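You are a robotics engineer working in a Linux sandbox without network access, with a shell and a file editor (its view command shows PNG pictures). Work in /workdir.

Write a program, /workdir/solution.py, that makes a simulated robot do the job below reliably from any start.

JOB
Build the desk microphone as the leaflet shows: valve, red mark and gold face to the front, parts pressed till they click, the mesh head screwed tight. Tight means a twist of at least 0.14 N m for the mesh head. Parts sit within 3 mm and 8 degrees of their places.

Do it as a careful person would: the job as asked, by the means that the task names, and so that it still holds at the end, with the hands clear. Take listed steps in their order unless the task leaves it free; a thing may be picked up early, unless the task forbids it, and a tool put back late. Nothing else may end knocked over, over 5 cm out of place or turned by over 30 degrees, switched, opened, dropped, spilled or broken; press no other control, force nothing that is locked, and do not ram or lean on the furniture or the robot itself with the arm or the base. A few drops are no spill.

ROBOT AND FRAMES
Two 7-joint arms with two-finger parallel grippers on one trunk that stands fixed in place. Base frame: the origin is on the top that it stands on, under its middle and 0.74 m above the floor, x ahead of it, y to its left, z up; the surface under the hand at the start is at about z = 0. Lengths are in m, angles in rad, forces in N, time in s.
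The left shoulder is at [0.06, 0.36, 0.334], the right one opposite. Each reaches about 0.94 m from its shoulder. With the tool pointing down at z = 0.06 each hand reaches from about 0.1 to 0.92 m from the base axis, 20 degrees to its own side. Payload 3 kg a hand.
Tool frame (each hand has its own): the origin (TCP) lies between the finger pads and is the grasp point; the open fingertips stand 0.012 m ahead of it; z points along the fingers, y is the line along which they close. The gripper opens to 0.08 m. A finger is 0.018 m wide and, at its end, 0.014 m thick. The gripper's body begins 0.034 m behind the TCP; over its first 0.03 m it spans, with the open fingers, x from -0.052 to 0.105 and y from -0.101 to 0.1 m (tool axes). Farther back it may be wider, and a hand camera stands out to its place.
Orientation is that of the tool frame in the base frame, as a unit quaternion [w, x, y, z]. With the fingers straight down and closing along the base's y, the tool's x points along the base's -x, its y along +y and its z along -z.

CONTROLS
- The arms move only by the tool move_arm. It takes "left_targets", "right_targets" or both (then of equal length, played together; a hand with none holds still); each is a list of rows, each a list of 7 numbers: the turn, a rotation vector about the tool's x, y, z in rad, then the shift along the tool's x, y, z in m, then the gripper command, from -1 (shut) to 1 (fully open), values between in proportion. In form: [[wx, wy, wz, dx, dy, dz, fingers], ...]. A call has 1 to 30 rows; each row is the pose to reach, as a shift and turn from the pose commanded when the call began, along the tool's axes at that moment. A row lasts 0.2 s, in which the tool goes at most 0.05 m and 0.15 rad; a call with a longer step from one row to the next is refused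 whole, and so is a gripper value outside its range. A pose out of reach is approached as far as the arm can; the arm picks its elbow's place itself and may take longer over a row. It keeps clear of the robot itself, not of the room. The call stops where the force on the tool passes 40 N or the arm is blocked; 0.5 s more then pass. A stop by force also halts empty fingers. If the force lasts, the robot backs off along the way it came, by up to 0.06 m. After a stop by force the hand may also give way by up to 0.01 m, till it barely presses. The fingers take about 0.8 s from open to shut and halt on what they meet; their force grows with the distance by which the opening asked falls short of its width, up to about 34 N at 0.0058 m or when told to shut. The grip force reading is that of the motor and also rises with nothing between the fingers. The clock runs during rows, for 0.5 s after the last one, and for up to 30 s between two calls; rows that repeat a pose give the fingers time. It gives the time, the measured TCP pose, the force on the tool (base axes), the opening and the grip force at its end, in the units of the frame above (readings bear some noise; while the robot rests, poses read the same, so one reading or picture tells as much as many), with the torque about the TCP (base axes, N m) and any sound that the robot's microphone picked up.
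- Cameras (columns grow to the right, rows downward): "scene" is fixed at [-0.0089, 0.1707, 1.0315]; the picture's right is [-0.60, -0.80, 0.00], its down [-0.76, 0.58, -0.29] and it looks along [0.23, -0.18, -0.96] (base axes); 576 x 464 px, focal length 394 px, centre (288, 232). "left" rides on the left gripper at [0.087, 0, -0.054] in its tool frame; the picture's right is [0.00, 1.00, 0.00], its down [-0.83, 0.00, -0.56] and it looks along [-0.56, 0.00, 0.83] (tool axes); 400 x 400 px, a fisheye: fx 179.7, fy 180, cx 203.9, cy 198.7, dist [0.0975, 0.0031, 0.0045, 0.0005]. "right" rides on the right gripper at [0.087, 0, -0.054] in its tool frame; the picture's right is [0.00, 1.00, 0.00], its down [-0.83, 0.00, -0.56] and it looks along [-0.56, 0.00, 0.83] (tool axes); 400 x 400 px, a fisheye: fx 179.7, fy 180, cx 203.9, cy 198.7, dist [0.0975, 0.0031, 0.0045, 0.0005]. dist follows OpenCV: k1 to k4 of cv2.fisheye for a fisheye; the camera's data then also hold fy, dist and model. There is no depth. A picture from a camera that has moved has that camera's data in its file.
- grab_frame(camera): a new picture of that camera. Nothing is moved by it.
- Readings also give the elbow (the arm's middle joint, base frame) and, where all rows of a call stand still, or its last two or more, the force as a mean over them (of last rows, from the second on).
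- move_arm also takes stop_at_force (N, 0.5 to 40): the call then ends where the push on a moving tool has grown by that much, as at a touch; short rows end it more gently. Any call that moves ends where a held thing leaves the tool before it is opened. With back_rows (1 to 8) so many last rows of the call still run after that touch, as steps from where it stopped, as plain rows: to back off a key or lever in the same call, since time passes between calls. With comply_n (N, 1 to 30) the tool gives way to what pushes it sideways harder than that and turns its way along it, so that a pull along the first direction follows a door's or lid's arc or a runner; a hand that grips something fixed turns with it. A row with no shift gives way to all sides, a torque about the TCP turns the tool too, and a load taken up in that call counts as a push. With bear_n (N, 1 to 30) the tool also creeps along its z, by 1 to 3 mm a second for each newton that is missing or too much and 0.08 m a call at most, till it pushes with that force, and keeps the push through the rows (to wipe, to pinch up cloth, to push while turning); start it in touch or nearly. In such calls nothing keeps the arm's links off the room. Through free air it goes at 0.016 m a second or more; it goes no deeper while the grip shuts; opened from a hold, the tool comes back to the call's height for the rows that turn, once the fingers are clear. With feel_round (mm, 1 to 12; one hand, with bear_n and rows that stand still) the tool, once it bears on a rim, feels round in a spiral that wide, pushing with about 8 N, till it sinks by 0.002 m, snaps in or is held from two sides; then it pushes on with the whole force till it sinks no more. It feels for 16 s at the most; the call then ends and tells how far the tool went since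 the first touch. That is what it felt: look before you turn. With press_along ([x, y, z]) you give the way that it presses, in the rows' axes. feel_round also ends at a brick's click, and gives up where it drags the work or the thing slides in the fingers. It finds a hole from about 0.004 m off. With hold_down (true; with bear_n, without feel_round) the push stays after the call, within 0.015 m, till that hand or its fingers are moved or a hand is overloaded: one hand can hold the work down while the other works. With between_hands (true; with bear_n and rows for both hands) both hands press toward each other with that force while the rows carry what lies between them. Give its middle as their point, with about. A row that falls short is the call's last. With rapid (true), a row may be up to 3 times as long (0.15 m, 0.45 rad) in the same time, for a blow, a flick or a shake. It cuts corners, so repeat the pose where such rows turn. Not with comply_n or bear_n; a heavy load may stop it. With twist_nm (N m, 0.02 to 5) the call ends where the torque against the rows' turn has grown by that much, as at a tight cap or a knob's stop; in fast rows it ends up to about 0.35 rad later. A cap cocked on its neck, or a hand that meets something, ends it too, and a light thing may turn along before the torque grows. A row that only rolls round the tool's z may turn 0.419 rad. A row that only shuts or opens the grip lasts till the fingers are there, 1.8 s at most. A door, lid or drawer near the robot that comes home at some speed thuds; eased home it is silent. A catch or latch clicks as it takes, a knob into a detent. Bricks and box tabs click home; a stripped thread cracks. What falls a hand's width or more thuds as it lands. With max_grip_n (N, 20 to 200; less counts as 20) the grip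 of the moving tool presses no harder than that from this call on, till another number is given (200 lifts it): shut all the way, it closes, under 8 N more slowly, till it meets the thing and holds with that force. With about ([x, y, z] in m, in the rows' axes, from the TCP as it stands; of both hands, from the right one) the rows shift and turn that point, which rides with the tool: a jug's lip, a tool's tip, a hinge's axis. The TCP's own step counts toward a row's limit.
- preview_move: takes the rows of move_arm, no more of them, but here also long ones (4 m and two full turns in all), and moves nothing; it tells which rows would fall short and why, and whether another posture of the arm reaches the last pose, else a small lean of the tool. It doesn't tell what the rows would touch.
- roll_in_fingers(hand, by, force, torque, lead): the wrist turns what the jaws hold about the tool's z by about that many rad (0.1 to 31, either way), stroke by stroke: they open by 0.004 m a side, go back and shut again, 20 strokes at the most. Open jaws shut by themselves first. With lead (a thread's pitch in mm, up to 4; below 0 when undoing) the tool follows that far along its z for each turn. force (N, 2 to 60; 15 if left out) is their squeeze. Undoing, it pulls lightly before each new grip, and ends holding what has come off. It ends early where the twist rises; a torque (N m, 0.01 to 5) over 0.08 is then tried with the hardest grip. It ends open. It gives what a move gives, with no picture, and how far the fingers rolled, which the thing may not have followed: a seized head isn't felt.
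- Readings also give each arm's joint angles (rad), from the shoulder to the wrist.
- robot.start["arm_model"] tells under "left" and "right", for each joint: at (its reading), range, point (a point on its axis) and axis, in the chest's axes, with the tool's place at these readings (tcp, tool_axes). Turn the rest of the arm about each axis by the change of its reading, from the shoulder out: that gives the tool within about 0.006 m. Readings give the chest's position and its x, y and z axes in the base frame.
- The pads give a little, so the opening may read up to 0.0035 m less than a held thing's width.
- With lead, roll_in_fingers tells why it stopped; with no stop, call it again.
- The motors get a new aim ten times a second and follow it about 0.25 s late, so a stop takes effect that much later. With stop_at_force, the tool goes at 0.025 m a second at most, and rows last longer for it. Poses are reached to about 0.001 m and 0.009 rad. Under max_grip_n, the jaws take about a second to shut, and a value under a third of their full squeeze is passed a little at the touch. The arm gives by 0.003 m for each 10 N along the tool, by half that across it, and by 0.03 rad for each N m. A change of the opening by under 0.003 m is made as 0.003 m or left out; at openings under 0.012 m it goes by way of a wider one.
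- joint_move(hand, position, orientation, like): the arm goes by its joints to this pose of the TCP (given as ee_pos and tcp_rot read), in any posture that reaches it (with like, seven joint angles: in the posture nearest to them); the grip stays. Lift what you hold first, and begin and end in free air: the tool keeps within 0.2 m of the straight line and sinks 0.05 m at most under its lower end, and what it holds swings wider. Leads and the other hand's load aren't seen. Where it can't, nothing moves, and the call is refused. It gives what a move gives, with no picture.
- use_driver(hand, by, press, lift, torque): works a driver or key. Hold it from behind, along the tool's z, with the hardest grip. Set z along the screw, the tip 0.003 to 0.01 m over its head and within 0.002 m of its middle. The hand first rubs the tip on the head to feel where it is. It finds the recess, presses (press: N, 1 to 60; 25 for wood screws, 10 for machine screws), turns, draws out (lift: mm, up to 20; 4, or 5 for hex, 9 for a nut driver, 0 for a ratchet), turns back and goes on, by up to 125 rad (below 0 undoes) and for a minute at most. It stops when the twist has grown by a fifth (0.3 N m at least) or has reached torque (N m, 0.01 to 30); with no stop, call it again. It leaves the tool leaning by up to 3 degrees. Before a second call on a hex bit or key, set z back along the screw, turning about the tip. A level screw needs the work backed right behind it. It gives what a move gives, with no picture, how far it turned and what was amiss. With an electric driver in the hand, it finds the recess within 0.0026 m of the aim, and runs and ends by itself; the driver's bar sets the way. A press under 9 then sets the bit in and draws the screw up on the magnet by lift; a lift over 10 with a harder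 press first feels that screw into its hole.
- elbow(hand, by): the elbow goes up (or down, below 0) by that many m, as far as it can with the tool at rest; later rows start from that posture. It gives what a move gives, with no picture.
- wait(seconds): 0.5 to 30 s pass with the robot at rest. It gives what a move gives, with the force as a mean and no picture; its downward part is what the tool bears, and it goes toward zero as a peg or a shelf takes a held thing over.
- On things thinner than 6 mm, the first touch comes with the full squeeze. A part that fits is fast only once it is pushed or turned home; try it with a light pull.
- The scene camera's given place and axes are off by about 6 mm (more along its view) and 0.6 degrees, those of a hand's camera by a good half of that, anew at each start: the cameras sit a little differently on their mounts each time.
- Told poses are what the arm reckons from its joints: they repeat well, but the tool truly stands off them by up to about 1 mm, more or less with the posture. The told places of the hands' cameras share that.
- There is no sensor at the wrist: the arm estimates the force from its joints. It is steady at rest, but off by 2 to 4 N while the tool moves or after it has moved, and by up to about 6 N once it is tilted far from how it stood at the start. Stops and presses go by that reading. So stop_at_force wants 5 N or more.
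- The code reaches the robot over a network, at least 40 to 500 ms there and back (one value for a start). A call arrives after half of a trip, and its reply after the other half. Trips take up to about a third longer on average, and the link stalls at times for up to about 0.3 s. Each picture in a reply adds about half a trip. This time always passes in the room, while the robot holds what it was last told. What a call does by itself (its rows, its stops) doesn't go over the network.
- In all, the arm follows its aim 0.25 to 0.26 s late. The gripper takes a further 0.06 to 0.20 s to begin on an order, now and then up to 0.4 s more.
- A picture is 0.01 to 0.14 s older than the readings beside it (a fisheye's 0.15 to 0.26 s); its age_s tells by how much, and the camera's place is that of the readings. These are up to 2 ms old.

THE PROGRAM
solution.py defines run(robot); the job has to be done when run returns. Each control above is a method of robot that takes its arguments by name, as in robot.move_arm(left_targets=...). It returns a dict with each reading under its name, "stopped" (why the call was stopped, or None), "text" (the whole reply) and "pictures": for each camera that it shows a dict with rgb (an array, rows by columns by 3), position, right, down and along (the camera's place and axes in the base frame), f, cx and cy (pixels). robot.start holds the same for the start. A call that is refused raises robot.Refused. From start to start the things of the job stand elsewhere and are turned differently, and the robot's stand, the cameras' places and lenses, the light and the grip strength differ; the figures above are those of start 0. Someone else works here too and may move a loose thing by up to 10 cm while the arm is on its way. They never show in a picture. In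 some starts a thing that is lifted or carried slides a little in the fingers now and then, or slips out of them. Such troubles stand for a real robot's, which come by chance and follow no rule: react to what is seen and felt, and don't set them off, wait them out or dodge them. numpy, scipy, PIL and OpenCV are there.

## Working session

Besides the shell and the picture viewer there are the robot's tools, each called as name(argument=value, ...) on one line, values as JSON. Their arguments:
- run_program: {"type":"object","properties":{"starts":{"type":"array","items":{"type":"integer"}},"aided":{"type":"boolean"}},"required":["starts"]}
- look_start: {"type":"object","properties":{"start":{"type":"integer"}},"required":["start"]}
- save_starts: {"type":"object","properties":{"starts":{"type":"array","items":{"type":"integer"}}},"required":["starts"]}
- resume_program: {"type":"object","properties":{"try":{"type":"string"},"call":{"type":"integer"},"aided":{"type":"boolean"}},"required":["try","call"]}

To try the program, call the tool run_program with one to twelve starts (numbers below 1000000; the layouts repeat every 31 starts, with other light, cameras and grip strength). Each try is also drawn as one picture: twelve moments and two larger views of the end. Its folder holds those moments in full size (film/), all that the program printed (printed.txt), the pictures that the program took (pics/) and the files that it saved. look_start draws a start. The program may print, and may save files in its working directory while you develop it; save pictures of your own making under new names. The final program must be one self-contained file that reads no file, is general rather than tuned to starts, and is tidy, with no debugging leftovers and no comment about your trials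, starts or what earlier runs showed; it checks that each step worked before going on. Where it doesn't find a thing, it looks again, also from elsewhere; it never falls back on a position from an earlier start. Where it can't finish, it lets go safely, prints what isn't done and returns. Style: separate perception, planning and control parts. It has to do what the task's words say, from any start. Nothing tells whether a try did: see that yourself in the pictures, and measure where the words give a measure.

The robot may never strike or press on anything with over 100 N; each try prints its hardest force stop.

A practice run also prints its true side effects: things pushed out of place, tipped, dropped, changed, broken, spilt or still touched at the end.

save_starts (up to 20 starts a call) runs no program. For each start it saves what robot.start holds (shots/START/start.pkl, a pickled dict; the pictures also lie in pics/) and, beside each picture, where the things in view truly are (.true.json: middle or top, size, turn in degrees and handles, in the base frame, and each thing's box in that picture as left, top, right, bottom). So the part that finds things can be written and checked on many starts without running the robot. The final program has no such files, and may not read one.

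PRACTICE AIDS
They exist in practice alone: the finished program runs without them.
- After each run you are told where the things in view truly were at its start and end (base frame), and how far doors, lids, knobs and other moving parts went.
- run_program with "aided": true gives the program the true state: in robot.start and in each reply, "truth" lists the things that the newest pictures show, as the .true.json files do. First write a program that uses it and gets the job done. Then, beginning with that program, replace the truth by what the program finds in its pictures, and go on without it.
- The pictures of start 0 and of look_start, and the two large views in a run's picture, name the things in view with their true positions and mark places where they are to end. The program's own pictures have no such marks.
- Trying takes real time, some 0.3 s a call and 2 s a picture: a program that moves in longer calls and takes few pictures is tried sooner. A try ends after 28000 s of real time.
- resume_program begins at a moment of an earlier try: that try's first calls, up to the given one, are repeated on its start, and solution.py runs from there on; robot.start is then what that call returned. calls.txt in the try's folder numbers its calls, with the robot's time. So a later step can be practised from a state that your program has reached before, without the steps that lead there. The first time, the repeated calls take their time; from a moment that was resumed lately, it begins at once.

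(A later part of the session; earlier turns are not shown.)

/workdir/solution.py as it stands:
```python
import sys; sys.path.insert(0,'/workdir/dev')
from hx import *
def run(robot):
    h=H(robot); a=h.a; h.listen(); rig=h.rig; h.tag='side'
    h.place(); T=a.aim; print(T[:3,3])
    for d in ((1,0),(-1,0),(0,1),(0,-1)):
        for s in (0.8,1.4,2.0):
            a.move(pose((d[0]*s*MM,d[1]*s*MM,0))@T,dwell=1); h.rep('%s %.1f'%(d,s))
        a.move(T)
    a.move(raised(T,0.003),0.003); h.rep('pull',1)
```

```bash
cd /workdir && cat src/3_perception.py
```

```text
# ======================================================================================
# Perception
# ======================================================================================

GRID_STEP = 3 * MM
BENCH_GRID = np.dstack(np.meshgrid(np.arange(0, 0.72, GRID_STEP), np.arange(-0.62, 0.46, GRID_STEP), [0], indexing="ij"))


class View:
    """A picture and its camera. mount takes the camera's told pose to its true one."""

    def __init__(self, picture, mount=np.eye(4), blockers=()):
        axes = np.column_stack([picture["right"], picture["down"], picture["along"]])
        self.told = pose(picture["position"], Rotation.from_matrix(axes).as_rotvec())
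        self.picture, self.pose, self.blockers = picture, self.told @ mount, list(blockers)
        self.focal = np.array([picture["f"], picture.get("fy", picture["f"])])
        self.centre = np.array([picture["cx"], picture["cy"]])
        self.lens = np.array(picture["dist"]) if picture.get("model") == "fisheye" else None
        self.rgb = np.asarray(picture["rgb"], np.float32) / 255
        self.tones = cv2.GaussianBlur(np.sqrt(self.rgb + 0.01) * 255, (0, 0), 0.7)

    @property
    def eye(self):
        return self.pose[:3, 3]

    def behind(self, bodies):
        """The same view with more bodies in the way."""
        view = copy.copy(self)
        view.blockers = self.blockers + list(bodies)
        return view

    @cached_property
    def colours(self):
        """Light, warmth and greenness of each pixel, less those of the bench."""
        red, green, blue = cv2.split(np.log(cv2.GaussianBlur(self.rgb, (0, 0), 0.8) + 0.03))
        colours = cv2.merge([(red + green + blue) / 3, red - blue, green - (red + blue) / 2])
        pixels = self.project(BENCH_GRID[40:150:4, 80:320:4].reshape(-1, 3))
        bench = sample(colours, pixels[self.covers(pixels)][None])[0]
        return colours - np.median(bench[bench[:, 1] >= np.median(bench[:, 1])], 0)

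    @cached_property
    def bench_weights(self):
        """How much the view counts at each point of the bench's grid."""
        coarse = BENCH_GRID[2::4, 2::4] + UP * 0.03
        seen = self.sees(coarse.reshape(-1, 3)).reshape(coarse.shape[:2])
        return cv2.resize(seen / length(coarse - self.eye) ** 2, BENCH_GRID.shape[1::-1])

    def likeness(self, colour):
        """For each pixel, the chance that it shows this colour rather than the bench or anything else."""
        def density(colour):
            mean, spread = np.array(colour, np.float32).T
            return np.exp(-0.5 * (((self.colours - mean) / spread) ** 2).sum(-1)) / spread.prod()
        own = density(colour)
        return own / (own + density(BENCH_COLOUR) + 10)

    def project(self, points, camera=None):
        camera = self.pose if camera is None else camera
        local = (points - camera[:3, 3]) @ camera[:3, :3]
        if self.lens is None:
            return self.centre + self.focal * local[..., :2] / np.maximum(local[..., 2:], 1e-6)
        radius = length(local[..., :2]) + 1e-12
        angle = np.arctan2(radius, local[..., 2])
        bent = angle * (1 + np.polyval([*self.lens[::-1], 0], angle ** 2))
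        return self.centre + self.focal * local[..., :2] * (bent / radius)[..., None]

    def covers(self, pixels):
        size = np.array(self.rgb.shape[1::-1])
        inside = ((pixels > 3) & (pixels < size - 4)).all(-1)
        return inside if self.lens is None else inside & (length(pixels - self.centre) < 205)

    def sees(self, points, own=()):
        """Which points are in the picture, clear of the blockers and not behind the bodies they lie on."""
        seen = self.covers(self.project(points))
        for body, grow in [(body, 1.5 * MM) for body in self.blockers] + [(body, -0.15 * MM) for body in own]:
            seen &= ~body.hides(points, self.eye, grow)
        return seen

    def outline(self, body, spacing=4):
        """The body's visible edges, a point every few pixels: points and directions in its own frame."""
        eye = carried(inverse(body.pose), self.eye)
        edges = [solid.edges(eye, spacing * length(eye - solid.pose[:3, 3]) / self.focal[0])
                 for solid in body.solids if solid.show]
        points, directions = (np.vstack(column) for column in zip(*edges))
        seen = self.sees(carried(body.pose, points), [body])
        return points[seen], directions[seen]

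    def normals(self, points, directions):
        along = unit(self.project(points + 0.1 * MM * directions) - self.project(points))
        return np.stack([-along[..., 1], along[..., 0]], -1)

    def nearest_edges(self, pixels, normals, reach):
        """The strongest edge within reach of each pixel along its normal, and a weight for it."""
        steps = np.arange(-reach - 1, reach + 1.01, 0.25)
        lines = pixels[:, None] + normals[:, None] * steps[:, None]
        aside = normals[:, None, ::-1] * (1, -1)
        tones = sum(sample(self.tones, lines + k * aside, cv2.INTER_CUBIC) for k in (-1, 0, 1)) / 3
        slope, steps = length(tones[:, 4:] - tones[:, :-4]), steps[3:-3]
        before, here, after = slope[:, :-2], slope[:, 1:-1], slope[:, 2:]
        merit = np.where((here >= before) & (here > after), here * np.exp(-(steps / reach) ** 2), 0)
        best = np.arange(len(pixels)), merit.argmax(1)
        curvature = np.minimum(before[best] - 2 * here[best] + after[best], -1e-6)
        offset = steps[best[1]] + np.clip(0.125 * (before[best] - after[best]) / curvature, -0.25, 0.25)
        return pixels + normals * offset[:, None], np.clip((here[best] - 3) / 9, 0, 1) * (merit[best] > 0)


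def sample(image, pixels, method=cv2.INTER_LINEAR):
    """The image's values at a two-dimensional array of pixels."""
    return cv2.remap(image, pixels.astype(np.float32), None, method, borderMode=cv2.BORDER_REPLICATE)


@dataclass
class Fit:
    pose: np.ndarray
    mount: np.ndarray   # further correction of the camera's pose
    support: float      # share of the visible edge points that the pictures bear out
    count: int          # number of visible edge points


def freedom(x=0.0, y=0.0, z=0.0, roll=0.0, pitch=0.0, yaw=0.0, axes=np.eye(4)):
    """How far a pose may well be off: one row for each way in which it may shift or turn."""
    rows = np.diag([x, y, z, roll, pitch, yaw]) @ np.kron(np.eye(2), axes[:3, :3].T)
    return rows[rows.any(1)]


def fit(views, body, free, mount_free=freedom(), reaches=(4, 3, 2, 1.5, 1.5)):
    """Moves a body, and the camera on its mount, until the body's edges meet those in the views."""
    amounts = np.zeros(len(free) + len(mount_free))

    def arranged(amounts):
        mount = amounts[len(free):] @ mount_free
        return nudged(body.pose, amounts[:len(free)] @ free), pose(mount[:3], mount[3:])

    def misfit(amounts):
        place, mount = arranged(amounts)
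        return np.concatenate([((view.project(carried(place, points), view.pose @ mount) - found) * normals).sum(1)
                               for view, points, found, normals, _ in matches])

    for reach in reaches:
        (place, mount), matches = arranged(amounts), []
        for view in views:
            seen_as = view.pose @ inverse(view.pose @ mount) @ place
            points, directions = view.outline(Body(body.solids, seen_as))
            if len(points):
                outer = carried(seen_as, points)
                normals = view.normals(outer, directions @ seen_as[:3, :3].T)
                found, weights = view.nearest_edges(view.project(outer), normals, reach)
                matches.append((view, points, found, normals, weights))
        if not matches:
            return Fit(body.pose, np.eye(4), 0.0, 0)
        errors, weights = misfit(amounts), np.concatenate([match[4] for match in matches])
        slopes = np.column_stack([(misfit(amounts + step) - errors) / 0.01 for step in 0.01 * np.eye(len(amounts))])
        change = np.zeros_like(amounts)
        for _ in range(8):
            trust = weights / (1 + ((errors + slopes @ change) / (0.3 * reach)) ** 2)
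            change = -np.linalg.solve(slopes.T @ (slopes * trust[:, None]) + np.eye(len(amounts)),
                                      slopes.T @ (trust * errors) + amounts)
        amounts = amounts + change
    borne_out = (np.abs(misfit(amounts)) < 0.9) * np.minimum(2 * weights, 1)
    return Fit(*arranged(amounts), float(borne_out.sum() / (len(weights) + 5)), len(weights))


def colour_map(views, thing):
    """Over the bench's grid, how much the views show of a thing's colour at its levels."""
    total, weights = np.zeros(BENCH_GRID.shape[:2]), np.ones(BENCH_GRID.shape[:2])
    for view in views:
        likeness = view.likeness(thing.colour)
        for level in thing.levels:
            total += view.bench_weights * sample(likeness, view.project(BENCH_GRID + UP * level * MM))
            weights += view.bench_weights
    return total / weights


def plan_filter(thing, yaw):
    """A filter for colour maps: the mean over the thing's plan less that over a band around it."""
    plan = thing.solids[0]
    count = int((length(plan.extent) + length(plan.pose[:2, 3])) / GRID_STEP) + 5
    steps = np.arange(-count, count + 1) * GRID_STEP
    points = np.dstack(np.meshgrid(steps, steps, [plan.pose[2, 3]], indexing="ij"))
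    distance = Body([plan], standing(0, 0, yaw)).distance(points)
    inside, band = distance < 1 * MM, (distance > 3 * MM) & (distance < 12 * MM)
    return inside / inside.sum() - band / band.sum()


def colour_peaks(views, thing, others, count):
    """The likeliest places of a standing thing by its colour, clear of the other bodies: (score, pose)."""
    picture, yaws = colour_map(views, thing), np.radians(thing.yaws)
    scores = np.array([cv2.filter2D(picture, -1, plan_filter(thing, yaw)) for yaw in yaws])
    best = scores.max(0)
    rows, columns = np.nonzero((best == cv2.dilate(best, np.ones((7, 7)))) & (best > 0.05))
    peaks = sorted(((best[i, j], standing(*BENCH_GRID[i, j, :2], yaws[scores[:, i, j].argmax()]))
                    for i, j in zip(rows, columns)), key=lambda peak: -peak[0])
    room = 0.5 * thing.solids[0].extent[:2].min()
    return [(score, place) for score, place in peaks[:40]
            if all(body.distance(place[:3, 3] + UP * 8 * MM) > room for body in others)][:count]


def nearest_views(views, body, count=4):
    middle = np.mean(body.bounds(), 0)
    seeing = [view for view in views if view.sees(middle[None])[0]] or views
    return sorted(seeing, key=lambda view: length(view.eye - middle))[:count]


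def best_turn(views, thing, place):
    """The pose turned about its upright axis the way that suits the pictures best."""
    if thing is PLATE:
        turns = [place @ standing(0, 0, yaw) for yaw in np.radians(np.arange(0, 360, 3))]
        marks = np.array([carried(turn, RED_MARK) for turn in turns])
        redness = sum(view.sees(marks) * (sample(view.colours, view.project(marks)[None])[0] @ (0, 1, -2))
                      for view in views)
        return turns[np.convolve(np.tile(redness, 3), np.ones(7), "same")[120:240].argmax()]
    fits = [fit(views, thing.at(place @ standing(0, 0, yaw)), freedom(2 * MM, 2 * MM, yaw=0.1), reaches=(3, 2))
            for yaw in np.radians(np.arange(0, 360, {FOOT: 180, FRAME: 10}.get(thing, 360)))]
    return max(fits, key=lambda found: found.support).pose


def settled(views, thing, place):
    """The fit of a thing that stands roughly at a place, turned any way."""
    views, free = nearest_views(views, thing.at(place)), freedom(5 * MM, 5 * MM, yaw=0.05 * thing.keyed)
    place = fit(views, Body(thing.solids[:2] if thing is FRAME else thing.solids, place), free, reaches=(8, 6, 4, 3)).pose
    return fit(views, thing.at(best_turn(views, thing, place)), free, reaches=(3, 2, 1.5))


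def colour_share(view, thing, place):
    """How much of the thing's plan at that place shows its colour."""
    steps = np.linspace(-0.65, 0.65, 7)
    plan = thing.solids[0]
    points = np.stack(np.meshgrid(steps, steps, [0]), -1).reshape(-1, 3) * plan.extent
    points = carried(place @ plan.pose, points)
    points[:, 2] = place[2, 3] + thing.levels[-1] * MM
    return float(sample(view.likeness(thing.colour), view.project(points)[None]).mean())


def in_slot(part, rack):
    return rack @ pose(np.array(part.slot) * MM)


def search_rack(views, others):
    """Finds the rack by the green board in it. Returns the best fit of the two with the screen, or None."""
    solids = list(RACK.solids)
    for part in (BOARD, CAPSULE, SCREEN):
        solids += [solid.moved(in_slot(part, np.eye(4))) for solid in part.solids]
    places = [standing(*(place[:2, 3] - np.array(BOARD.slot[:2]) * MM))
              for _, place in colour_peaks(views, BOARD, others, 4)]
    fits = [fit(views, Body(solids, place), freedom(8 * MM, 8 * MM, yaw=0.003), reaches=(8, 6, 4, 3, 2))
            for place in places]
    return max(fits, key=lambda found: found.support, default=None)


def search(views, thing, others):
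    """Looks for a thing standing anywhere on the bench. Returns the best fit, or None."""
    peaks = colour_peaks(views, thing, others, 5)
    fits = [(settled(views, thing, place), score) for score, place in peaks if score > 0.45 * peaks[0][0]]
    for found, score in fits: found.colour = score  #DEV
    return max(fits, key=lambda pair: pair[0].support + 0.5 * pair[1])[0] if fits else None
```

```bash
cd /workdir && cat src/4_planning.py; cat dev/hx.py; cat dev/hooks.py; cat dev/build.py; cat dev/r.py
```

```text
# ======================================================================================
# Planning
# ======================================================================================

# The right arm as (offset, rise, twist) for each joint; the left arm is its mirror image.
LINKS = ((0, 0.333, 0), (0, 0, -90), (0, 0.316, 90), (0.0825, 0, 90),
         (-0.0825, 0.384, -90), (0, 0, 90), (0.088, 0, 90))
JOINT_SIGNS = np.array([1, 1, 1, -1, 1, -1, 1])
JOINT_ZEROS = np.array([0, 0, 0, 0, 0, math.pi, math.pi / 4])
JOINT_RANGES = np.array([(-2.862, 2.862), (-1.728, 1.728), (-2.862, 2.862), (0.105, 3.037),
                         (-2.862, 2.862), (-0.576, 3.124), (-3.648, 2.077)])
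JOINT_RESERVE = 0.1
ARM_BASE = pose((0.06, -0.36, 0.001))
FLANGE_TO_TOOL = pose((0, 0, 0.207), (0, 0, 0.75 * math.pi))
MIRROR = np.diag([1.0, -1.0, 1.0, 1.0])
TOOL = 8  # index of the tool among an arm's frames

# Balls (x, y, z, radius) that fill each link, in its frame.
LINK_BALLS = (
    ((0, 0, 50, 72), (-80, 0, 40, 70), (0, 0, 100, 62)),
    ((0, -70, 0, 60), (0, -30, 0, 60), (0, -20, -60, 60), (0, 0, -120, 58), (0, 0, -170, 56)),
    ((0, 0, 30, 60), (0, 0, 70, 60), (0, -60, 20, 60), (0, -120, 0, 58), (0, -170, 0, 56)),
    ((0, 0, -60, 55), (0, 0, -100, 57), (40, 20, -30, 55), (82, 60, 0, 52), (82, 20, 0, 55)),
    ((0, 0, 20, 55), (0, 0, 60, 52), (-40, 30, 20, 55), (-82, 95, 0, 57), (-82, 60, 0, 55)),
    ((0, 40, 0, 50), (0, 80, 0, 50), (0, 0, -220, 57), (0, 40, -180, 45), (0, 70, -140, 35),
     (0, 85, -100, 33), (0, 90, -60, 35)),
    ((0, 0, 10, 50), (45, 0, 0, 45), (88, 35, 0, 47), (88, -10, 0, 47)),
    ((0, 0, 75, 46), (30, 30, 80, 25), (50, 50, 85, 20)),
)
GRIPPER_BALLS = (
    [(x, y, -46, 12) for x in (-9, 9) for y in range(-90, 91, 18)]
    + [(0, y, -76, 25) for y in (-77, -55, 55, 77)] + [(0, y, -80, 30) for y in (-26, 0, 26)]
    + [(-41, y, z, 12) for y in (-11, 11) for z in (-50, -68)]
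    + [(88, 0, -58, 20), (62, 0, -72, 8), (44, 0, -79, 8)]
)

REST_POSTURE = np.array([0.6, -0.35, -0.6, 1.55, 0.0, 1.7, 0.0])  # high above the bench
EASY_POSTURE = np.array([0.9, 0.0, 0.0, 2.3, 0.0, 0.8, 0.0])
POSTURE_WEIGHTS = np.array([0.5, 0.5, 0.7, 0.1, 0.7, 0.2, 0.15])
AMPLE = 0.02  # more slack than this is no better
FAR = 0.04


def other_hand(hand):
    return HANDS[1 - HANDS.index(hand)]


def link_pose(index, angle):
    offset, rise, twist = LINKS[index]
    ct, st = math.cos(math.radians(twist)), math.sin(math.radians(twist))
    c, s, one = np.cos(angle), np.sin(angle), np.ones_like(angle)
    rows = ((c, -s, 0 * one, offset * one), (s * ct, c * ct, -st * one, -rise * st * one),
            (s * st, c * st, ct * one, rise * ct * one), (0 * one, 0 * one, 0 * one, one))
    return np.stack([np.stack(row, -1) for row in rows], -2)


def arm_frames(hand, joints):
    """Poses of the base, the seven links and the tool, for one posture or many."""
    angles = np.asarray(joints) * JOINT_SIGNS + JOINT_ZEROS
    frames = [np.broadcast_to(ARM_BASE, angles.shape[:-1] + (4, 4))]
    for index in range(7):
        frames.append(frames[-1] @ link_pose(index, angles[..., index]))
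    frames = np.stack(frames + [frames[-1] @ FLANGE_TO_TOOL], -3)
    if hand == "left":
        frames = MIRROR @ frames
        frames[..., TOOL, :, :] = frames[..., TOOL, :, :] @ MIRROR
    return frames


def postures(hand, tool, step=0.12):
    """Postures that reach a tool pose, on four branches for each angle of the last joint.

    The order is the same for every pose; rows that are out of reach hold NaN.
    """
    tool = MIRROR @ tool @ MIRROR if hand == "left" else tool
    low, high = JOINT_RANGES[:, 0] + JOINT_RESERVE, JOINT_RANGES[:, 1] - JOINT_RESERVE
    q7 = np.arange(low[6] + 0.01, high[6], step) + JOINT_ZEROS[6]
    wrist = tool @ inverse(FLANGE_TO_TOOL) @ inverse(link_pose(6, q7))
    shoulder = ARM_BASE[:3, 3] + UP * LINKS[0][1]
    span = np.einsum("nji,nj->ni", wrist[:, :3, :3], shoulder - wrist[:, :3, 3])
    bend, upper, fore = LINKS[3][0], LINKS[2][1], LINKS[4][1]
    first, second = math.hypot(upper, bend), math.hypot(fore, bend)
    found = []
    with np.errstate(invalid="ignore"):
        q4 = (-math.atan2(bend, upper) - math.atan2(bend, fore)
              - np.arccos((length(span) ** 2 - first ** 2 - second ** 2) / (2 * first * second)))
        across = bend - bend * np.cos(q4) - upper * np.sin(q4)
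        along = bend * np.sin(q4) - upper * np.cos(q4) - fore
        roll = np.arcsin(span[:, 2] / across)
        for q5 in (roll, math.pi - roll):
            q6 = np.arctan2(along, across * np.cos(q5)) - np.arctan2(span[:, 1], span[:, 0])
            lower = link_pose(3, q4) @ link_pose(4, q5) @ link_pose(5, q6)
            turn = wrist[:, :3, :3] @ lower[:, :3, :3].transpose(0, 2, 1)
            for sign in (1, -1):
                q1 = np.arctan2(sign * turn[:, 1, 2], sign * turn[:, 0, 2])
                q3 = np.arctan2(sign * turn[:, 2, 1], -sign * turn[:, 2, 0])
                found.append(np.stack([q1, sign * np.arccos(turn[:, 2, 2]), q3, q4, q5, q6, q7], 1))
    middle = JOINT_RANGES.mean(1)
    joints = middle + wrapped((np.vstack(found) - JOINT_ZEROS) * JOINT_SIGNS - middle)
    joints[~((joints > low) & (joints < high)).all(1)] = np.nan
    return joints


def tool_balls(gap):
    """Balls (in metres) that fill the gripper, opened by gap."""
    side = gap / 2 / MM
    fingers = [(x, sign * (side + out), z, radius) for sign in (1, -1) for x, out, z, radius in
               ((-2, 7, 5, 7), (2, 7, 5, 7), (0, 8, -7, 9), (0, 14, -20, 11), (0, 14, -31, 12))]
    return np.array(GRIPPER_BALLS + fingers) * MM


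def filling_balls(body):
    """Balls that fill a body's solids roughly, in the axes that its pose is given in."""
    balls = []
    for solid in body.solids:
        half = solid.extent
        radius = max(min(half), 3 * MM)
        steps = [np.linspace(-1, 1, math.ceil(max(h - radius, 0) / radius * 1.5) + 1) * max(h - radius, 0)
                 for h in half]
        centres = np.stack(np.meshgrid(*steps), -1).reshape(-1, 3)
        centres = centres[solid.distance(carried(solid.pose, centres)) < -0.8 * min(min(half), radius)]
        balls.append(np.column_stack([carried(body.pose @ solid.pose, centres), np.full(len(centres), radius)]))
    return np.vstack(balls)


ARM_BALLS = np.array([ball for balls in LINK_BALLS for ball in balls]) * MM
BALL_LINKS = np.array([link for link, balls in enumerate(LINK_BALLS) for _ in balls])


def arm_centres(frames):
    local = np.column_stack([ARM_BALLS[:, :3], np.ones(len(ARM_BALLS))])
    return np.einsum("...kij,kj->...ki", frames[..., BALL_LINKS, :3, :], local)


def gap_between(centres, radii, other_centres, other_radii):
    """The least distance between two sets of balls, for each posture."""
    other_centres = np.broadcast_to(other_centres, centres.shape[:-2] + other_centres.shape[-2:])
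    square = ((centres ** 2).sum(-1)[..., None] + (other_centres ** 2).sum(-1)[..., None, :]
              - 2 * centres @ np.swapaxes(other_centres, -1, -2))
    return (np.sqrt(np.maximum(square, 0)) - radii[:, None] - other_radii).min((-1, -2))


class Space:
    """What one arm has to keep clear of. Slack is the distance left beyond the safety margins."""

    def __init__(self, hand, obstacles, other_joints, gap, load=None):
        self.hand, self.obstacles = hand, obstacles
        self.bounds = np.array([body.bounds() for body in obstacles])
        self.tool = tool_balls(gap)
        self.load = np.zeros((0, 4)) if load is None else filling_balls(load)
        frames = arm_frames(other_hand(hand), other_joints)
        other_tool = tool_balls(0.08)[::3]
        self.other_centres = np.vstack([arm_centres(frames), carried(frames[TOOL], other_tool[:, :3])])
        self.other_radii = np.concatenate([ARM_BALLS[:, 3], other_tool[:, 3] + 0.01])

    def distance(self, centres, radii):
        """The balls' least distance from the obstacles, for each posture; far ones are left out."""
        least = np.full(centres.shape[:-2], FAR)
        low, high = (centres - radii[:, None]).min((0, 1)), (centres + radii[:, None]).max((0, 1))
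        near = length(np.maximum(np.maximum(self.bounds[:, 0] - high, low - self.bounds[:, 1]), 0)) < FAR
        for index in np.flatnonzero(near):
            least = np.minimum(least, (self.obstacles[index].distance(centres) - radii).min(-1))
        return least

    def tool_slack(self, tools):
        """Slack of the gripper and its load alone, for tool poses."""
        balls = np.vstack([self.tool, self.load])
        centres = np.einsum("nij,kj->nki", tools[:, :3, :3], balls[:, :3]) + tools[:, None, :3, 3]
        radii, body = balls[:, 3], slice(0, len(GRIPPER_BALLS))
        return np.min([self.distance(centres, radii) - 0.003,
                       (centres[:, body, 2] - radii[body]).min(-1) - 0.004,
                       (MAST.distance(centres) - radii).min(-1) - 0.004,
                       (MAST_BRACKET.distance(centres) - radii).min(-1) + 0.001], 0)

    def arm_slack(self, joints):
        """Slack of the links against the room, and of the whole arm against the robot."""
        frames = arm_frames(self.hand, joints)
        centres, radii = arm_centres(frames), ARM_BALLS[:, 3]
        tools, balls = frames[:, TOOL], np.vstack([self.tool, self.load])
        gripper = np.einsum("nij,kj->nki", tools[:, :3, :3], balls[:, :3]) + tools[:, None, :3, 3]
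        moving, outer, inner, fore = BALL_LINKS >= 3, BALL_LINKS >= 5, BALL_LINKS <= 2, BALL_LINKS == 5
        return np.min([
            self.distance(centres[:, moving], radii[moving]) - 0.015,
            (centres[:, moving, 2] - radii[moving]).min(-1) - 0.02,
            (MAST.distance(centres[:, moving]) - radii[moving]).min(-1) - 0.008,
            (MAST_BRACKET.distance(centres[:, moving]) - radii[moving]).min(-1) - 0.004,
            gap_between(centres[:, moving], radii[moving], self.other_centres, self.other_radii) - 0.012,
            gap_between(gripper, balls[:, 3], self.other_centres, self.other_radii) - 0.012,
            gap_between(centres[:, outer], radii[outer], centres[:, inner], radii[inner]) - 0.012,
            gap_between(gripper, balls[:, 3], centres[:, inner], radii[inner]) - 0.012,
            gap_between(gripper, balls[:, 3], centres[:, fore], radii[fore]) - 0.002], 0)

    def slack(self, joints):
        joints = np.atleast_2d(joints)
        tools = arm_frames(self.hand, joints)[:, TOOL]
        slack = np.minimum(self.arm_slack(joints), self.tool_slack(tools))
        balls = np.vstack([self.tool, self.load])
        lowest = (tools[:, 2, :3] @ balls[:, :3].T + tools[:, 2, 3:] - balls[:, 3]).min(-1)
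        return np.minimum(slack, lowest - 0.01)

    def stroke(self, tools, near=None):
        """The best posture to begin a straight move through tool poses: (cost, slack, posture)."""
        joints = np.stack([postures(self.hand, tool) for tool in tools])
        smooth = np.abs(np.diff(joints, axis=0)).max((0, 2), initial=0) < 0.5
        joints = joints[:, smooth & ~np.isnan(joints).any((0, 2))]
        if not joints.shape[1]:
            return math.inf, -math.inf, None
        slack = self.arm_slack(joints.reshape(-1, 7)).reshape(joints.shape[:2]).min(0)
        reserve = np.minimum(joints - JOINT_RANGES[:, 0], JOINT_RANGES[:, 1] - joints).min((0, 2))
        cost = (slack_cost(slack) + 0.25 * np.abs(joints[0] - EASY_POSTURE) @ POSTURE_WEIGHTS
                + 2 * np.maximum(0.35 - reserve, 0))
        if near is not None:
            cost += 0.1 * np.abs(joints[0] - near).sum(1)
        best = cost.argmin()
        return cost[best], slack[best], joints[0, best]

    def passable(self, start, goal, least):
        count = max(2, math.ceil(np.abs(goal - start).max() / 0.03))
        line = start + np.linspace(0, 1, count + 1)[:, None] * (goal - start)
        from_ends = np.minimum(np.abs(line - start).max(1), np.abs(line - goal).max(1))
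        return bool((self.slack(line) >= least + np.minimum(0.04 * from_ends, 0.008)).all())

    def route(self, start, goal):
        """Postures that lead from start to goal by straight joint moves, or None."""
        least = min(0.0, *self.slack([start, goal])) - 0.001
        if self.passable(start, goal, least):
            return [goal]
        random = np.random.default_rng(0)
        trees = [[(start, None)], [(goal, None)]]
        low, high = JOINT_RANGES[:, 0] + JOINT_RESERVE, JOINT_RANGES[:, 1] - JOINT_RESERVE
        for attempt in range(400):
            grown, facing = trees[attempt % 2], trees[1 - attempt % 2]
            if attempt < 16:
                aim = self.lifted(grown[0][0], 0.04 * (1 + attempt // 2))
            else:
                aim = grown[random.integers(len(grown))][0] + random.normal(0, random.uniform(0.1, 0.6), 7)
            if aim is None or self.slack(aim := np.clip(aim, low, high))[0] < 0.005:
                continue
            parent = min(grown, key=lambda node: length(node[0] - aim))
            if not self.passable(parent[0], aim, least):
                continue
            grown.append((aim, parent))
            for partner in sorted(facing, key=lambda node: length(node[0] - aim))[:2]:
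                if self.passable(aim, partner[0], least):
                    ends = (grown[-1], partner) if attempt % 2 == 0 else (partner, grown[-1])
                    return self.shortened(lineage(ends[0])[::-1] + lineage(ends[1]), least)[1:]
        return None

    def lifted(self, joints, height):
        """The nearest posture that has the tool so much higher."""
        options = postures(self.hand, raised(arm_frames(self.hand, joints)[TOOL], height), 0.04)
        options = options[~np.isnan(options).any(1)]
        return options[length(options - joints).argmin()] if len(options) else None

    def shortened(self, path, least):
        short = [0]
        while short[-1] < len(path) - 1:
            here = short[-1]
            short.append(next((k for k in range(len(path) - 1, here + 1, -1)
                               if self.passable(path[here], path[k], least)), here + 1))
        return [path[k] for k in short]


def lineage(node):
    return [node[0]] + (lineage(node[1]) if node[1] else [])


def slack_cost(slack):
    shortfall = np.maximum(AMPLE - slack, 0) / AMPLE
    return 2 * shortfall ** 2 + np.where(slack < 0, 10 * shortfall, 0)


def direct_legs(hand, start, goal):
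    """Splits a straight joint move into legs on which the tool stays near its own straight line."""
    share = np.linspace(0, 1, 13)[:, None]
    track = arm_frames(hand, start + share * (goal - start))[:, TOOL, :3, 3]
    bow = length(track - track[0] - share * (track[-1] - track[0])).max()
    sag = min(track[0, 2], track[-1, 2]) - track[:, 2].min()
    if bow < 0.12 and sag < 0.03:
        return [goal]
    middle = (start + goal) / 2
    return direct_legs(hand, start, middle) + direct_legs(hand, middle, goal)


def tool_pose(position, yaw, pitch=0.0):
    """Fingers down, the camera trailing the heading yaw; pitch swings the fingers toward that heading."""
    return pose(position, (0, 0, yaw)) @ pose(turn=(0, math.pi - pitch, 0))


def look_pose(target, distance, heading, tilt, ahead):
    """The tool pose from which the camera sees a target. Angles are in degrees.

    The line of sight has that heading and that tilt from straight down; it lies ahead of the fingers' direction.
    """
    heading, tilt, ahead = np.radians([heading, tilt, ahead])
    tool = tool_pose((0, 0, 0), heading, tilt - ahead)
    sight = tool_pose((0, 0, 0), heading, tilt)[:3, 2]
    return pose(target - distance * sight - carried(tool, CAMERA[:3, 3])) @ tool


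PITCHES = tuple(math.radians(angle) for angle in (0, 10, -10, 20, -20, 30, -30, -40))
LOOK_HEIGHT = 0.105  # at this height the fingers pass over every loose part


@dataclass
class Stroke:
    """A straight way down: from a posture at some height to the tool pose low."""
    low: np.ndarray
    height: float
    posture: np.ndarray
    cost: float
    slack: float


def pick_opening(part):
    return min(0.08, (part.width + 16) * MM)


def release_opening(part):
    return min(0.08, (part.width + 10) * MM)


def grip_pose(part, heading, pitch):
    """The tool in the part's frame. A leaning finger is raised so that its tip gets no lower."""
    dip = 12 * math.cos(pitch) + 9 * abs(math.sin(pitch)) - 12
    return tool_pose(np.array(part.grip) * MM + UP * max(dip, 0) * MM, math.radians(heading), pitch)


def best_stroke(space, low, height, near=None):
    tools = np.array([raised(low, height * share) for share in (1, 0.66, 0.33, 0)])
    tool_slack = space.tool_slack(tools).min()
    if tool_slack < -0.003:
        return Stroke(low, height, None, math.inf, tool_slack)
    cost, arm_slack, posture = space.stroke(tools[[0, 3]] if height < 0.1 else tools, near)
    if arm_slack < -0.003:
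        return Stroke(low, height, None, math.inf, arm_slack)
    return Stroke(low, height, posture, cost + float(slack_cost(tool_slack)), min(tool_slack, arm_slack))


@dataclass
class Transfer:
    """How a hand takes a part and sets it down."""
    hand: str
    take: Stroke
    set: Stroke
    cost: float


def plan_transfer(part, source, target, source_space, target_space, bound=math.inf):
    """The best way for one hand to take a part at source and set it at target, if it costs less than bound."""
    best = None
    for pitch in PITCHES:
        grips = [grip_pose(part, heading, pitch) for heading in part.headings]
        rise = max(0.05, LOOK_HEIGHT - (source @ grips[0])[2, 3])
        takes = [best_stroke(source_space, source @ grip, rise) for grip in grips]
        if min(take.cost for take in takes) + 3 * pitch ** 2 >= bound:
            continue
        sets = [best_stroke(target_space, target @ grip, part.entry * MM + 0.025) for grip in grips]
        for take, set_down in zip(takes, sets) if part.keyed else itertools.product(takes, sets):
            if take.cost + set_down.cost < bound:
                cost = take.cost + set_down.cost + 3 * pitch ** 2 + 0.08 * np.abs(take.posture - set_down.posture).sum()
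                if cost < bound:
                    best, bound = Transfer(source_space.hand, take, set_down, cost), cost
    return best
import sys; sys.path.insert(0,'/workdir/dev')
from exp import *
class H:
    def __init__(s,robot):
        s.robot=robot; s.rig=Rig(robot); s.a=s.rig.arms['right']; s.a.opening=0; s.z0=0.1856
    def rep(s,tag,truth=False):
        r=s.rig.readings; a=s.a; t=''
        if truth:
            g=s.robot.grab_frame(camera='right'); t=' '.join('%s %d/%d/%d'%(x['name'][-5:],x['yaw'],x['foot_top_z'][0]*1000,x['tilt']) for x in g['truth'] if x['name'] in('mesh head','head plate','gold capsule'))
        print('%-8s'%tag,(a.tool[:3,3]*1000).round(1),a.force,r['right_moment'],'%.1f'%(a.gap*1000),r.get('heard',''),(r['stopped'] or '')[-40:],r.get('fingers rolled',''),t)
    def place(s):
        a=s.a; a.move(raised(a.aim,s.z0+0.004-a.aim[2,3]),0.02); a.move(raised(a.aim,-0.004),0.004); s.rep('placed',1)
    def listen(s):
        call=s.rig.call
        def c(control,**a):
            r=call(control,**a)
            if r.get('heard'): s.rep('  *'+s.tag,1)
            return r
        s.tag=''; s.rig.call=c
    def upright(s,turn=0,dz=0):
        s.tag='open'; s.a.fingers(0.066); s.a.move(tool_pose(s.a.tool[:3,3]+UP*dz,yaw_of(s.a.tool)+math.pi)@pose(turn=(0,0,turn)),0.02)
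    def roll(s,by,force,lead=2.0,torque=0.3):
        s.tag='roll'; r=s.rig.call('roll_in_fingers',hand='right',by=by,force=force,torque=torque,lead=lead); s.a.aim=s.a.tool; s.a.opening=s.a.gap; s.rep('roll%d'%force,1); return r
    def pull(s,d=0.003):
        a=s.a; s.tag='pshut'; a.fingers(0,max_grip_n=20); s.tag='pull'; z=a.tool[2,3]; a.move(raised(a.aim,d),0.004); s.rep('pull %.1f'%((a.tool[2,3]-z)*1000),1); s.tag='pdown'; a.move(raised(a.aim,-d),0.004); s.tag='popen'; a.fingers(0.066)
    def relatch(s):
        a=s.a; s.tag='r-open'; a.fingers(0.066); s.rig.call('wait',seconds=0.5)
        if s.rig.clicks<0:
            T=a.aim; a.move(raised(T,0.034),0.05); a.fingers(0); s.tag='r-press'; a.move(raised(T,0.022),0.01,stop_at_force=6)
            for f in (12,18,22,26):
                if s.rig.clicks<0: a.bear(f)
            s.rep('relatch%d'%f,1); a.move(raised(T,0.034),0.05); a.fingers(0.066); a.move(T,0.05)
        return s.rig.clicks>=0


# ---- development only: recorder and log
import pickle as _pickle, time as _time, traceback as _tb
_REC = dict(calls=[], notes=[], log=[]); _TRUTH = {}
def ps(T): return '%s %s' % ((T[:3, 3] * 1000).round(1), np.degrees(turn_of(T)).round(1))
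def log(*a):
    t = _REC['calls'][-1]['reply'].get('time', 0) if _REC['calls'] and _REC['calls'][-1].get('reply') else 0
    _REC['log'].append('%3d %4.0f ' % (len(_REC['calls']), t or 0) + ' '.join(ps(x) if np.shape(x) == (4, 4) else '%.2f' % x if isinstance(x, float) else str(x) for x in a))
def note(kind, **k): _REC['notes'].append(dict(kind=kind, call=len(_REC['calls']), **k))
def _pack(reply):
    r = dict(reply); r['pictures'] = {c: {**p, 'rgb': cv2.imencode('.png', np.asarray(p['rgb']))[1]} for c, p in (r.get('pictures') or {}).items()}
    return r
class _Proxy:
    def __init__(s, robot): s._r = robot; s.start = robot.start; s.Refused = robot.Refused; _REC['start'] = _pack(robot.start)
    def __getattr__(s, name):
        def call(**a):
            e = dict(name=name, args=a); _REC['calls'].append(e)
            try: r = getattr(s._r, name)(**a)
            except s.Refused as x:
                e['refused'] = str(x); log('REFUSED', name, x); raise
            e['reply'] = _pack(r)
            extra = [l[:150] for l in r['text'].split('\n') if l.startswith(('heard', 'the ', 'fingers rolled'))]
            if r.get('stopped'): extra.append('stop: ' + r['stopped'][:90])
            if extra: log('   ~', name, *extra)
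            return r
        return call
_run = run
def run(robot):
    np.set_printoptions(precision=3, suppress=True, linewidth=170); t = _time.time()
    try: _run(_Proxy(robot))
    except Exception:
        log(_tb.format_exc()); print(_tb.format_exc()[-600:])
    finally:
        log('real %.0f s, cpu %.0f s' % (_time.time() - t, _time.process_time()))
        _pickle.dump(_REC, open('rec.pkl', 'wb')); open('log.txt', 'w').write('\n'.join(_REC['log']) + '\n')
"build.py [dev|final]: dev/lib.py always; solution.py with or without the development lines"
import glob, sys
text = "\n\n".join(open(f).read().strip("\n") + "\n" for f in sorted(glob.glob('/workdir/src/*.py')))
open('/workdir/dev/lib.py', 'w').write(text + open('/workdir/dev/hooks.py').read())
final = "".join(l for l in text.splitlines(True) if not l.rstrip().endswith("#DEV"))
if sys.argv[1:] == ['final']:
    open('/workdir/solution.py', 'w').write(final)
elif sys.argv[1:] == ['dev']:
    open('/workdir/solution.py', 'w').write(text + open('/workdir/dev/hooks.py').read())
print(final.count("\n"), "lines")
"r.py RUN a b : prints recorded calls a..b"
import sys,pickle,numpy as np
np.set_printoptions(precision=4,suppress=True,linewidth=170)
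R=pickle.load(open(f'/workdir/runs/{sys.argv[1]}/rec.pkl','rb'))
for i in range(int(sys.argv[2]),int(sys.argv[3])+1):
    c=R['calls'][i-1]; a=dict(c['args']); 
    for k in list(a):
        if k.endswith('targets'): a[k]=(len(a[k]),np.array(a[k][-1]).round(4))
    r=c.get('reply',{}); h='left' if 'left' in str(c['args']) else 'right'
    print(i,c['name'],a,c.get('refused',''))
    if c['name']!='grab_frame': print('     ',r.get('time'),r.get(h+'_ee_pos'),r.get(h+'_wrist_force'),r.get(h+'_finger_gap'),r.get(h+'_joint angles'),[l for l in r.get('text','').split('\n') if not l.startswith(('left_','right_','time','chest'))])
```

```bash
cd /workdir && python dev/build.py final && ls runs | tr '\n' ' ' && ls runs/028* runs/012* | head -40 && cat runs/028*/printed.txt | cut -c1-200 | head -40
```

```text
1477 lines
003_start3 004_start3 005_start3 006_start3 007_start3 008_start9 009_start9 010_start9 011_start9 012_start9 013_start9 014_start31 014_start35 014_start36 014_start37 014_start39 014_start42 014_start46 014_start48 014_start52 014_start54 014_start56 014_start58 015_start37 015_start54 016_start33 016_start40 017_start33 018_start33 019_start33 020_start33 021_start33 022_start33 023_start33 024_start33 025_start33 026_start33 027_start33 028_start33 029_start33 030_start33 runs/012_start9:
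calls.txt
film
film.png
knob1.pkl
knob2.pkl
pics
printed.txt
screen.pkl
shots.pkl
solution.py

runs/028_start33:
calls.txt
film
film.png
pics
printed.txt
solution.py
placed   [243.8 -66.5 186.1] [ 1.2 -2.4  1.7] [-0.1, -0.09, -0.08] 52.1    plate -113/120/0 psule -112/133/0  head -94/140/0
roll2    [244.  -66.4 186.5] [1.3 0.6 2.7] [-0.21, 0.25, -0.12] 66.7   0.105 plate -113/120/0 psule -112/133/0  head -100/140/0
roll2    [244.1 -66.5 186.4] [1.1 0.7 1.9] [-0.01, 0.21, -0.03] 66.7   0.105 plate -113/120/0 psule -112/133/0  head -105/140/0
roll2    [244.2 -66.7 186.3] [ 0.5 -0.1  2.6] [-0.05, 0.12, -0.2] 66.7   0.209 plate -113/120/0 psule -112/133/0  head -117/140/0
roll2    [244.3 -66.9 186.1] [ 0.4 -0.2  1. ] [-0.11, 0.05, -0.21] 66.7   0.209 plate -113/120/0 psule -112/133/0  head -128/140/0
roll2    [244.1 -66.2 186. ] [-0.5 -1.4  0.3] [0.06, 0.04, -0.15] 66.7   0.209 plate -122/120/0 psule -120/133/0  head -140/140/0
roll2    [244.2 -66.6 186. ] [2.6 0.3 1.3] [-0.24, 0.28, -0.11] 66.3   0.209 plate -122/120/0 psule -120/133/0  head -151/140/0
roll2    [244.3 -66.  186. ] [1.2 1.  2.4] [-0.27, 0.18, 0.07] 66.3   0.209 plate -122/120/0 psule -120/133/0  head -162/139/0
roll2    [244.1 -66.8 186. ] [-0.9 -0.9  2.8] [-0.02, -0.04, 0.04] 66.3   0.209 plate -122/120/0 psule -120/133/0  head -174/139/0
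roll2    [243.5 -67.3 186.4] [-0.1  0.   0.5] [-0.13, 0.06, -0.21] 66.3   0.803 plate -122/120/0 psule -120/133/0  head 140/139/0
roll2    [243.1 -67.  186.3] [-0.6 -0.7  0.3] [0.0, 0.0, -0.06] 66.3   0.803 plate -122/120/0 psule -120/133/0  head 95/139/0
roll2    [242.7 -66.8 186.2] [ 0.  -0.4  0.6] [0.05, 0.13, -0.04] 68.3   0.803 plate -122/120/0 psule -120/133/0  head 49/139/0
roll2    [242.6 -66.7 186.1] [ 0.6 -0.7  0.8] [-0.04, 0.07, -0.13] 68.3   0.803 plate -122/120/0 psule -120/133/0  head 3/139/0
roll2    [242.6 -66.6 185.8] [ 0.4 -0.2  2.1] [-0.19, 0.02, 0.02] 68.3   0.803 plate -122/120/0 psule -120/133/0  head -43/138/0
roll2    [242.9 -66.9 185.4] [1.2 0.  1.3] [-0.1, 0.26, -0.27] 68.3   0.803 plate -122/120/0 psule -120/133/0  head -89/138/0
roll5    [242.5 -67.  183.9] [ 0.3 -0.7  2.2] [0.01, 0.15, -0.14] 68.3   3.997 plate -122/120/0 psule -120/133/0  head 42/137/0
roll5    [242.2 -66.7 182.7] [ 0.  -1.7  2.1] [0.08, 0.04, -0.2] 68.3   3.997 plate -122/120/0 psule -120/133/0  head 172/136/0
roll5    [242.8 -66.9 181.4] [0.6 0.8 3. ] [-0.1, 0.21, -0.17] 68.3   3.997 plate -122/120/0 psule -120/133/0  head -57/135/0
roll5    [243.5 -67.  181.1] [-0.6  0.3  2. ] [-0.09, 0.02, -0.01] 67.7  t the wrist rose to the torque asked for 0.559 plate -122/120/0 psule -120/133/0  head -102/135/0
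```

```bash
cd /workdir && cat runs/029*/printed.txt | cut -c1-200 | head -30; cat runs/030*/printed.txt | cut -c1-200 | head -30; cat dev/exp.py | head -40
```

```text
[ 0.2428 -0.0664  0.1861]
placed   [243.2 -66.3 186.1] [ 0.3 -1.2  1.1] [0.09, 0.04, -0.03] 52.1    plate -113/120/0 psule -112/133/0  head -54/140/0
roll2    [243.4 -66.8 186.2] [ 1.2 -1.8  2.3] [0.07, 0.33, -0.11] 66.7   0.157 plate -113/120/0 psule -112/133/0  head -62/140/0
roll2    [243.5 -66.8 186.1] [ 0.5 -0.4  1.4] [-0.03, 0.05, -0.14] 66.7   0.157 plate -113/120/0 psule -112/133/0  head -71/140/0
roll2    [243.3 -66.4 186.1] [-1.7  0.   1.6] [-0.11, -0.33, 0.0] 66.7   0.157 plate -113/120/0 psule -112/133/0  head -80/140/0
roll2    [243.4 -66.5 186. ] [-0.7 -1.2  1.1] [-0.07, -0.15, -0.1] 66.7   0.157 plate -113/120/0 psule -112/133/0  head -88/140/0
roll2    [243.6 -66.7 186.8] [-0.6  0.7  1.5] [-0.18, -0.09, -0.21] 66.7   0.157 plate -113/120/0 psule -112/133/0  head -97/140/0
roll2    [243.7 -66.8 186.7] [-0.1 -0.8  1.2] [-0.13, -0.01, -0.11] 66.7   0.157 plate -113/120/0 psule -112/133/0  head -105/140/0
roll2    [243.7 -66.9 186.5] [2.  1.6 1.6] [-0.26, 0.2, 0.02] 66.7   0.157 plate -113/120/0 psule -112/133/0  head -114/140/0
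roll2    [243.8 -67.  186.5] [-0.9 -0.8  2.8] [-0.06, -0.05, -0.03] 66.7   0.157 plate -113/120/0 psule -112/133/0  head -123/140/0
roll2    [243.8 -67.1 186.4] [-1.9 -0.2  4.2] [-0.01, -0.06, -0.06] 66.7   0.157 plate -113/120/0 psule -112/133/0  head -131/140/0
roll2    [243.9 -67.2 186.3] [-0.5  0.4  1.6] [-0.13, -0.06, -0.12] 66.7   0.157 plate -113/120/0 psule -112/133/0  head -140/139/0
roll2    [244.1 -67.1 186.1] [0.3 0.2 0.4] [-0.13, 0.09, -0.13] 66.7   0.157 plate -113/120/0 psule -112/133/0  head -148/139/0
roll2    [244.1 -67.3 186.1] [-0.4  0.4  1.9] [-0.15, 0.01, -0.18] 66.7   0.157 plate -113/120/0 psule -112/133/0  head -157/139/0
roll2    [244.1 -67.4 186. ] [-0.6  1.7  1.3] [-0.33, -0.13, 0.0] 66.7   0.157 plate -113/120/0 psule -112/133/0  head -165/139/0
roll2    [244.1 -67.5 185.9] [-0.8 -0.7  0.7] [0.07, 0.02, 0.05] 66.3   0.157 plate -113/120/0 psule -112/133/0  head -174/139/0
roll2    [243.7 -67.8 185.8] [-0.2 -0.8  1.3] [-0.05, 0.09, -0.07] 66.3   0.157 plate -113/120/0 psule -112/133/0  head 178/139/0
roll2    [243.7 -67.8 185.7] [ 1.  -0.5  1. ] [-0.06, 0.38, -0.11] 66.3   0.157 plate -113/120/0 psule -112/133/0  head 169/139/0
placed   [243.8 -66.5 186.1] [ 1.2 -2.4  1.7] [-0.1, -0.09, -0.08] 52.1    plate -113/120/0 psule -112/133/0  head -94/140/0
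[ 0.2429 -0.0663  0.1856]
(1, 0) 0.8 [243.8 -66.5 186.1] [-0.2 -1.4  2.5] [-0.11, -0.07, -0.09] 52.1    
(1, 0) 1.4 [244.1 -66.6 186.1] [-3.5 -0.4  3. ] [-0.1, 0.0, -0.12] 52.1    
  *side  [245.4 -65.9 185.9] [-1.3 -0.8  1.1] [-0.07, 0.05, -0.04] 52.1 pop   plate -113/120/0 psule -111/133/0  head -94/140/0
(1, 0) 2.0 [245.4 -65.9 185.9] [-1.3 -0.8  1.1] [-0.07, 0.05, -0.04] 52.1 pop   
(-1, 0) 0.8 [243.1 -65.7 185.8] [ 0.7 -1.8  2.4] [0.01, 0.02, -0.03] 52.1    
(-1, 0) 1.4 [242.2 -66.4 186. ] [ 1.  -0.8  2.7] [0.04, 0.02, -0.06] 52.1    
(-1, 0) 2.0 [241.4 -66.3 186.1] [ 2.3 -1.3  2.6] [0.04, 0.05, -0.08] 52.1    
(0, 1) 0.8 [243.4 -65.8 185.8] [-0.2 -1.8  2.3] [-0.05, 0.03, -0.03] 52.1    
(0, 1) 1.4 [243.6 -64.8 185.8] [-0.3 -1.8  2.5] [-0.03, -0.01, -0.09] 52.1    
(0, 1) 2.0 [243.6 -64.8 185.8] [-0.3 -1.5  2.3] [-0.06, 0.01, -0.09] 52.1    
(0, -1) 0.8 [243.  -66.7 185.8] [-0.9 -0.2  2.2] [-0.09, 0.0, -0.11] 52.1    
(0, -1) 1.4 [242.9 -67.7 185.9] [-0.5 -0.2  2.2] [-0.04, 0.06, -0.12] 52.1    
(0, -1) 2.0 [242.9 -67.7 185.9] [-0.6 -0.1  2.4] [-0.05, 0.04, -0.12] 52.1    
pull     [243.3 -66.6 188.5] [-0.3 -1.3  0.6] [0.04, 0.0, -0.11] 52.1    plate -113/123/0 psule -112/136/0  head -94/142/0
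"helpers for experiments"
import sys, pickle, time, os
sys.path.insert(0,'/workdir/dev')
from lib import *
np.set_printoptions(precision=4,suppress=True,linewidth=170)
SHORT={'microphone foot':'foot','damper ring':'ring','green amplifier board':'board','body sleeve':'sleeve','transformer can':'can','microphone frame':'frame','glass valve':'valve','head plate':'plate','gold capsule':'capsule','mesh head':'head','cream knob':'knob','pop screen':'screen','microphone leaflet':'leaflet'}
def truths(lst):
    out={}
    for t in lst:
        n=SHORT.get(t['name'])
        if not n: continue
        if n=='knob': n='knob2' if 'knob1' in out else 'knob1'
        out[n]=standing(t['centre'][0],t['centre'][1],math.radians(t['yaw']+90),t['foot_top_z'][0])
    if 'board' in out and abs(out['board'][0,3]-0.32)<0.004: out['board'][0,3]-=0.004
    return out
HULL=dict(foot=[Block(0,0,0,28,125,152),Round(12,0,28,50,10),Block(-47,0,28,44,16,16),Round(-40,54,28,44,6),Round(-40,-54,28,44,6),Round(38,54,28,37,6)],
 ring=[Round(0,0,0,10,25)],can=[Round(0,0,0,32,15)],frame=[Round(0,0,0,22,27),Block(8,0,22,82,8,46)],board=[Block(0,0,0,56,8,40)],valve=[Round(0,0,0,46,9.5)],
 sleeve=[Round(0,0,0,70,27)],plate=[Round(0,0,0,21,27)],capsule=[Block(0,0,0,49,12,32)],head=[Round(0,0,0,63,27)],knob1=[Round(0,0,0,17,11)],knob2=[Round(0,0,0,17,11)],
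 screen=[Block(0,0,0,102,10,10),Block(0,0,102,172,10,70)],
 leaflet=[Block(0,0,0,300,6,420,frame=pose((-0.0965,0,0),(0,math.radians(28),0))),Block(70,0,0,265,50,420)])
PART=dict(foot=FOOT,ring=RING,can=CAN,frame=FRAME,board=BOARD,valve=VALVE,sleeve=SLEEVE,plate=PLATE,capsule=CAPSULE,head=HEAD,knob1=KNOBS[0],knob2=KNOBS[1],screen=SCREEN)
HULL['leaflet']=LEAFLET.solids
HULL.update({k:v.solids for k,v in PART.items()})
def room(P):
    s=P['valve'][1,3]+0.275 if 'valve' in P else 0
    return [Body([b],standing(0,s)) for b in[Block(315,-305,0,20,48,260),Block(400,-760,0,1500,1500,200),Block(830,0,0,1500,200,2000),Round(255,443,0,70,68),Block(300,650,0,200,400,200),Block(600,620,0,270,300,300)]]
CAM=pose((0.087,0,-0.054)); CAM[:3,:3]=np.array([[0,1,0],[-0.829,0,-0.559],[-0.559,0,0.829]]).T
def look_pose(target,dist,heading,tilt,ahead=math.radians(15)):
    "camera looks along heading, tilt from straight down; target 'ahead' off the tool z"
    d=np.array([math.cos(heading)*math.sin(tilt),math.sin(heading)*math.sin(tilt),-math.cos(tilt)])
    T=tool_pose((0,0,0),heading,tilt-ahead); T[:3,3]=np.array(target)-d*dist-T[:3,:3]@CAM[:3,3]; return T
class Dev(Rig):
    def __init__(s,robot,P):
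        super().__init__(robot); s.P=P; s.room=room(P); s.shots=[]; s.calls=0; s.done=[]; s.load={h:None for h in HANDS}
    def call(s,control,**a):
        r=super().call(control,**a); s.calls+=1
        if r.get('stopped'): print('  stop:',r['stopped'][:75] if 'commanded' in r['stopped'] else r['stopped'])
        return r
    def space(s,h,skip=(),gap=None):
        obs=s.room+[Body(HULL[n],T) for n,T in s.P.items() if n not in skip]
```

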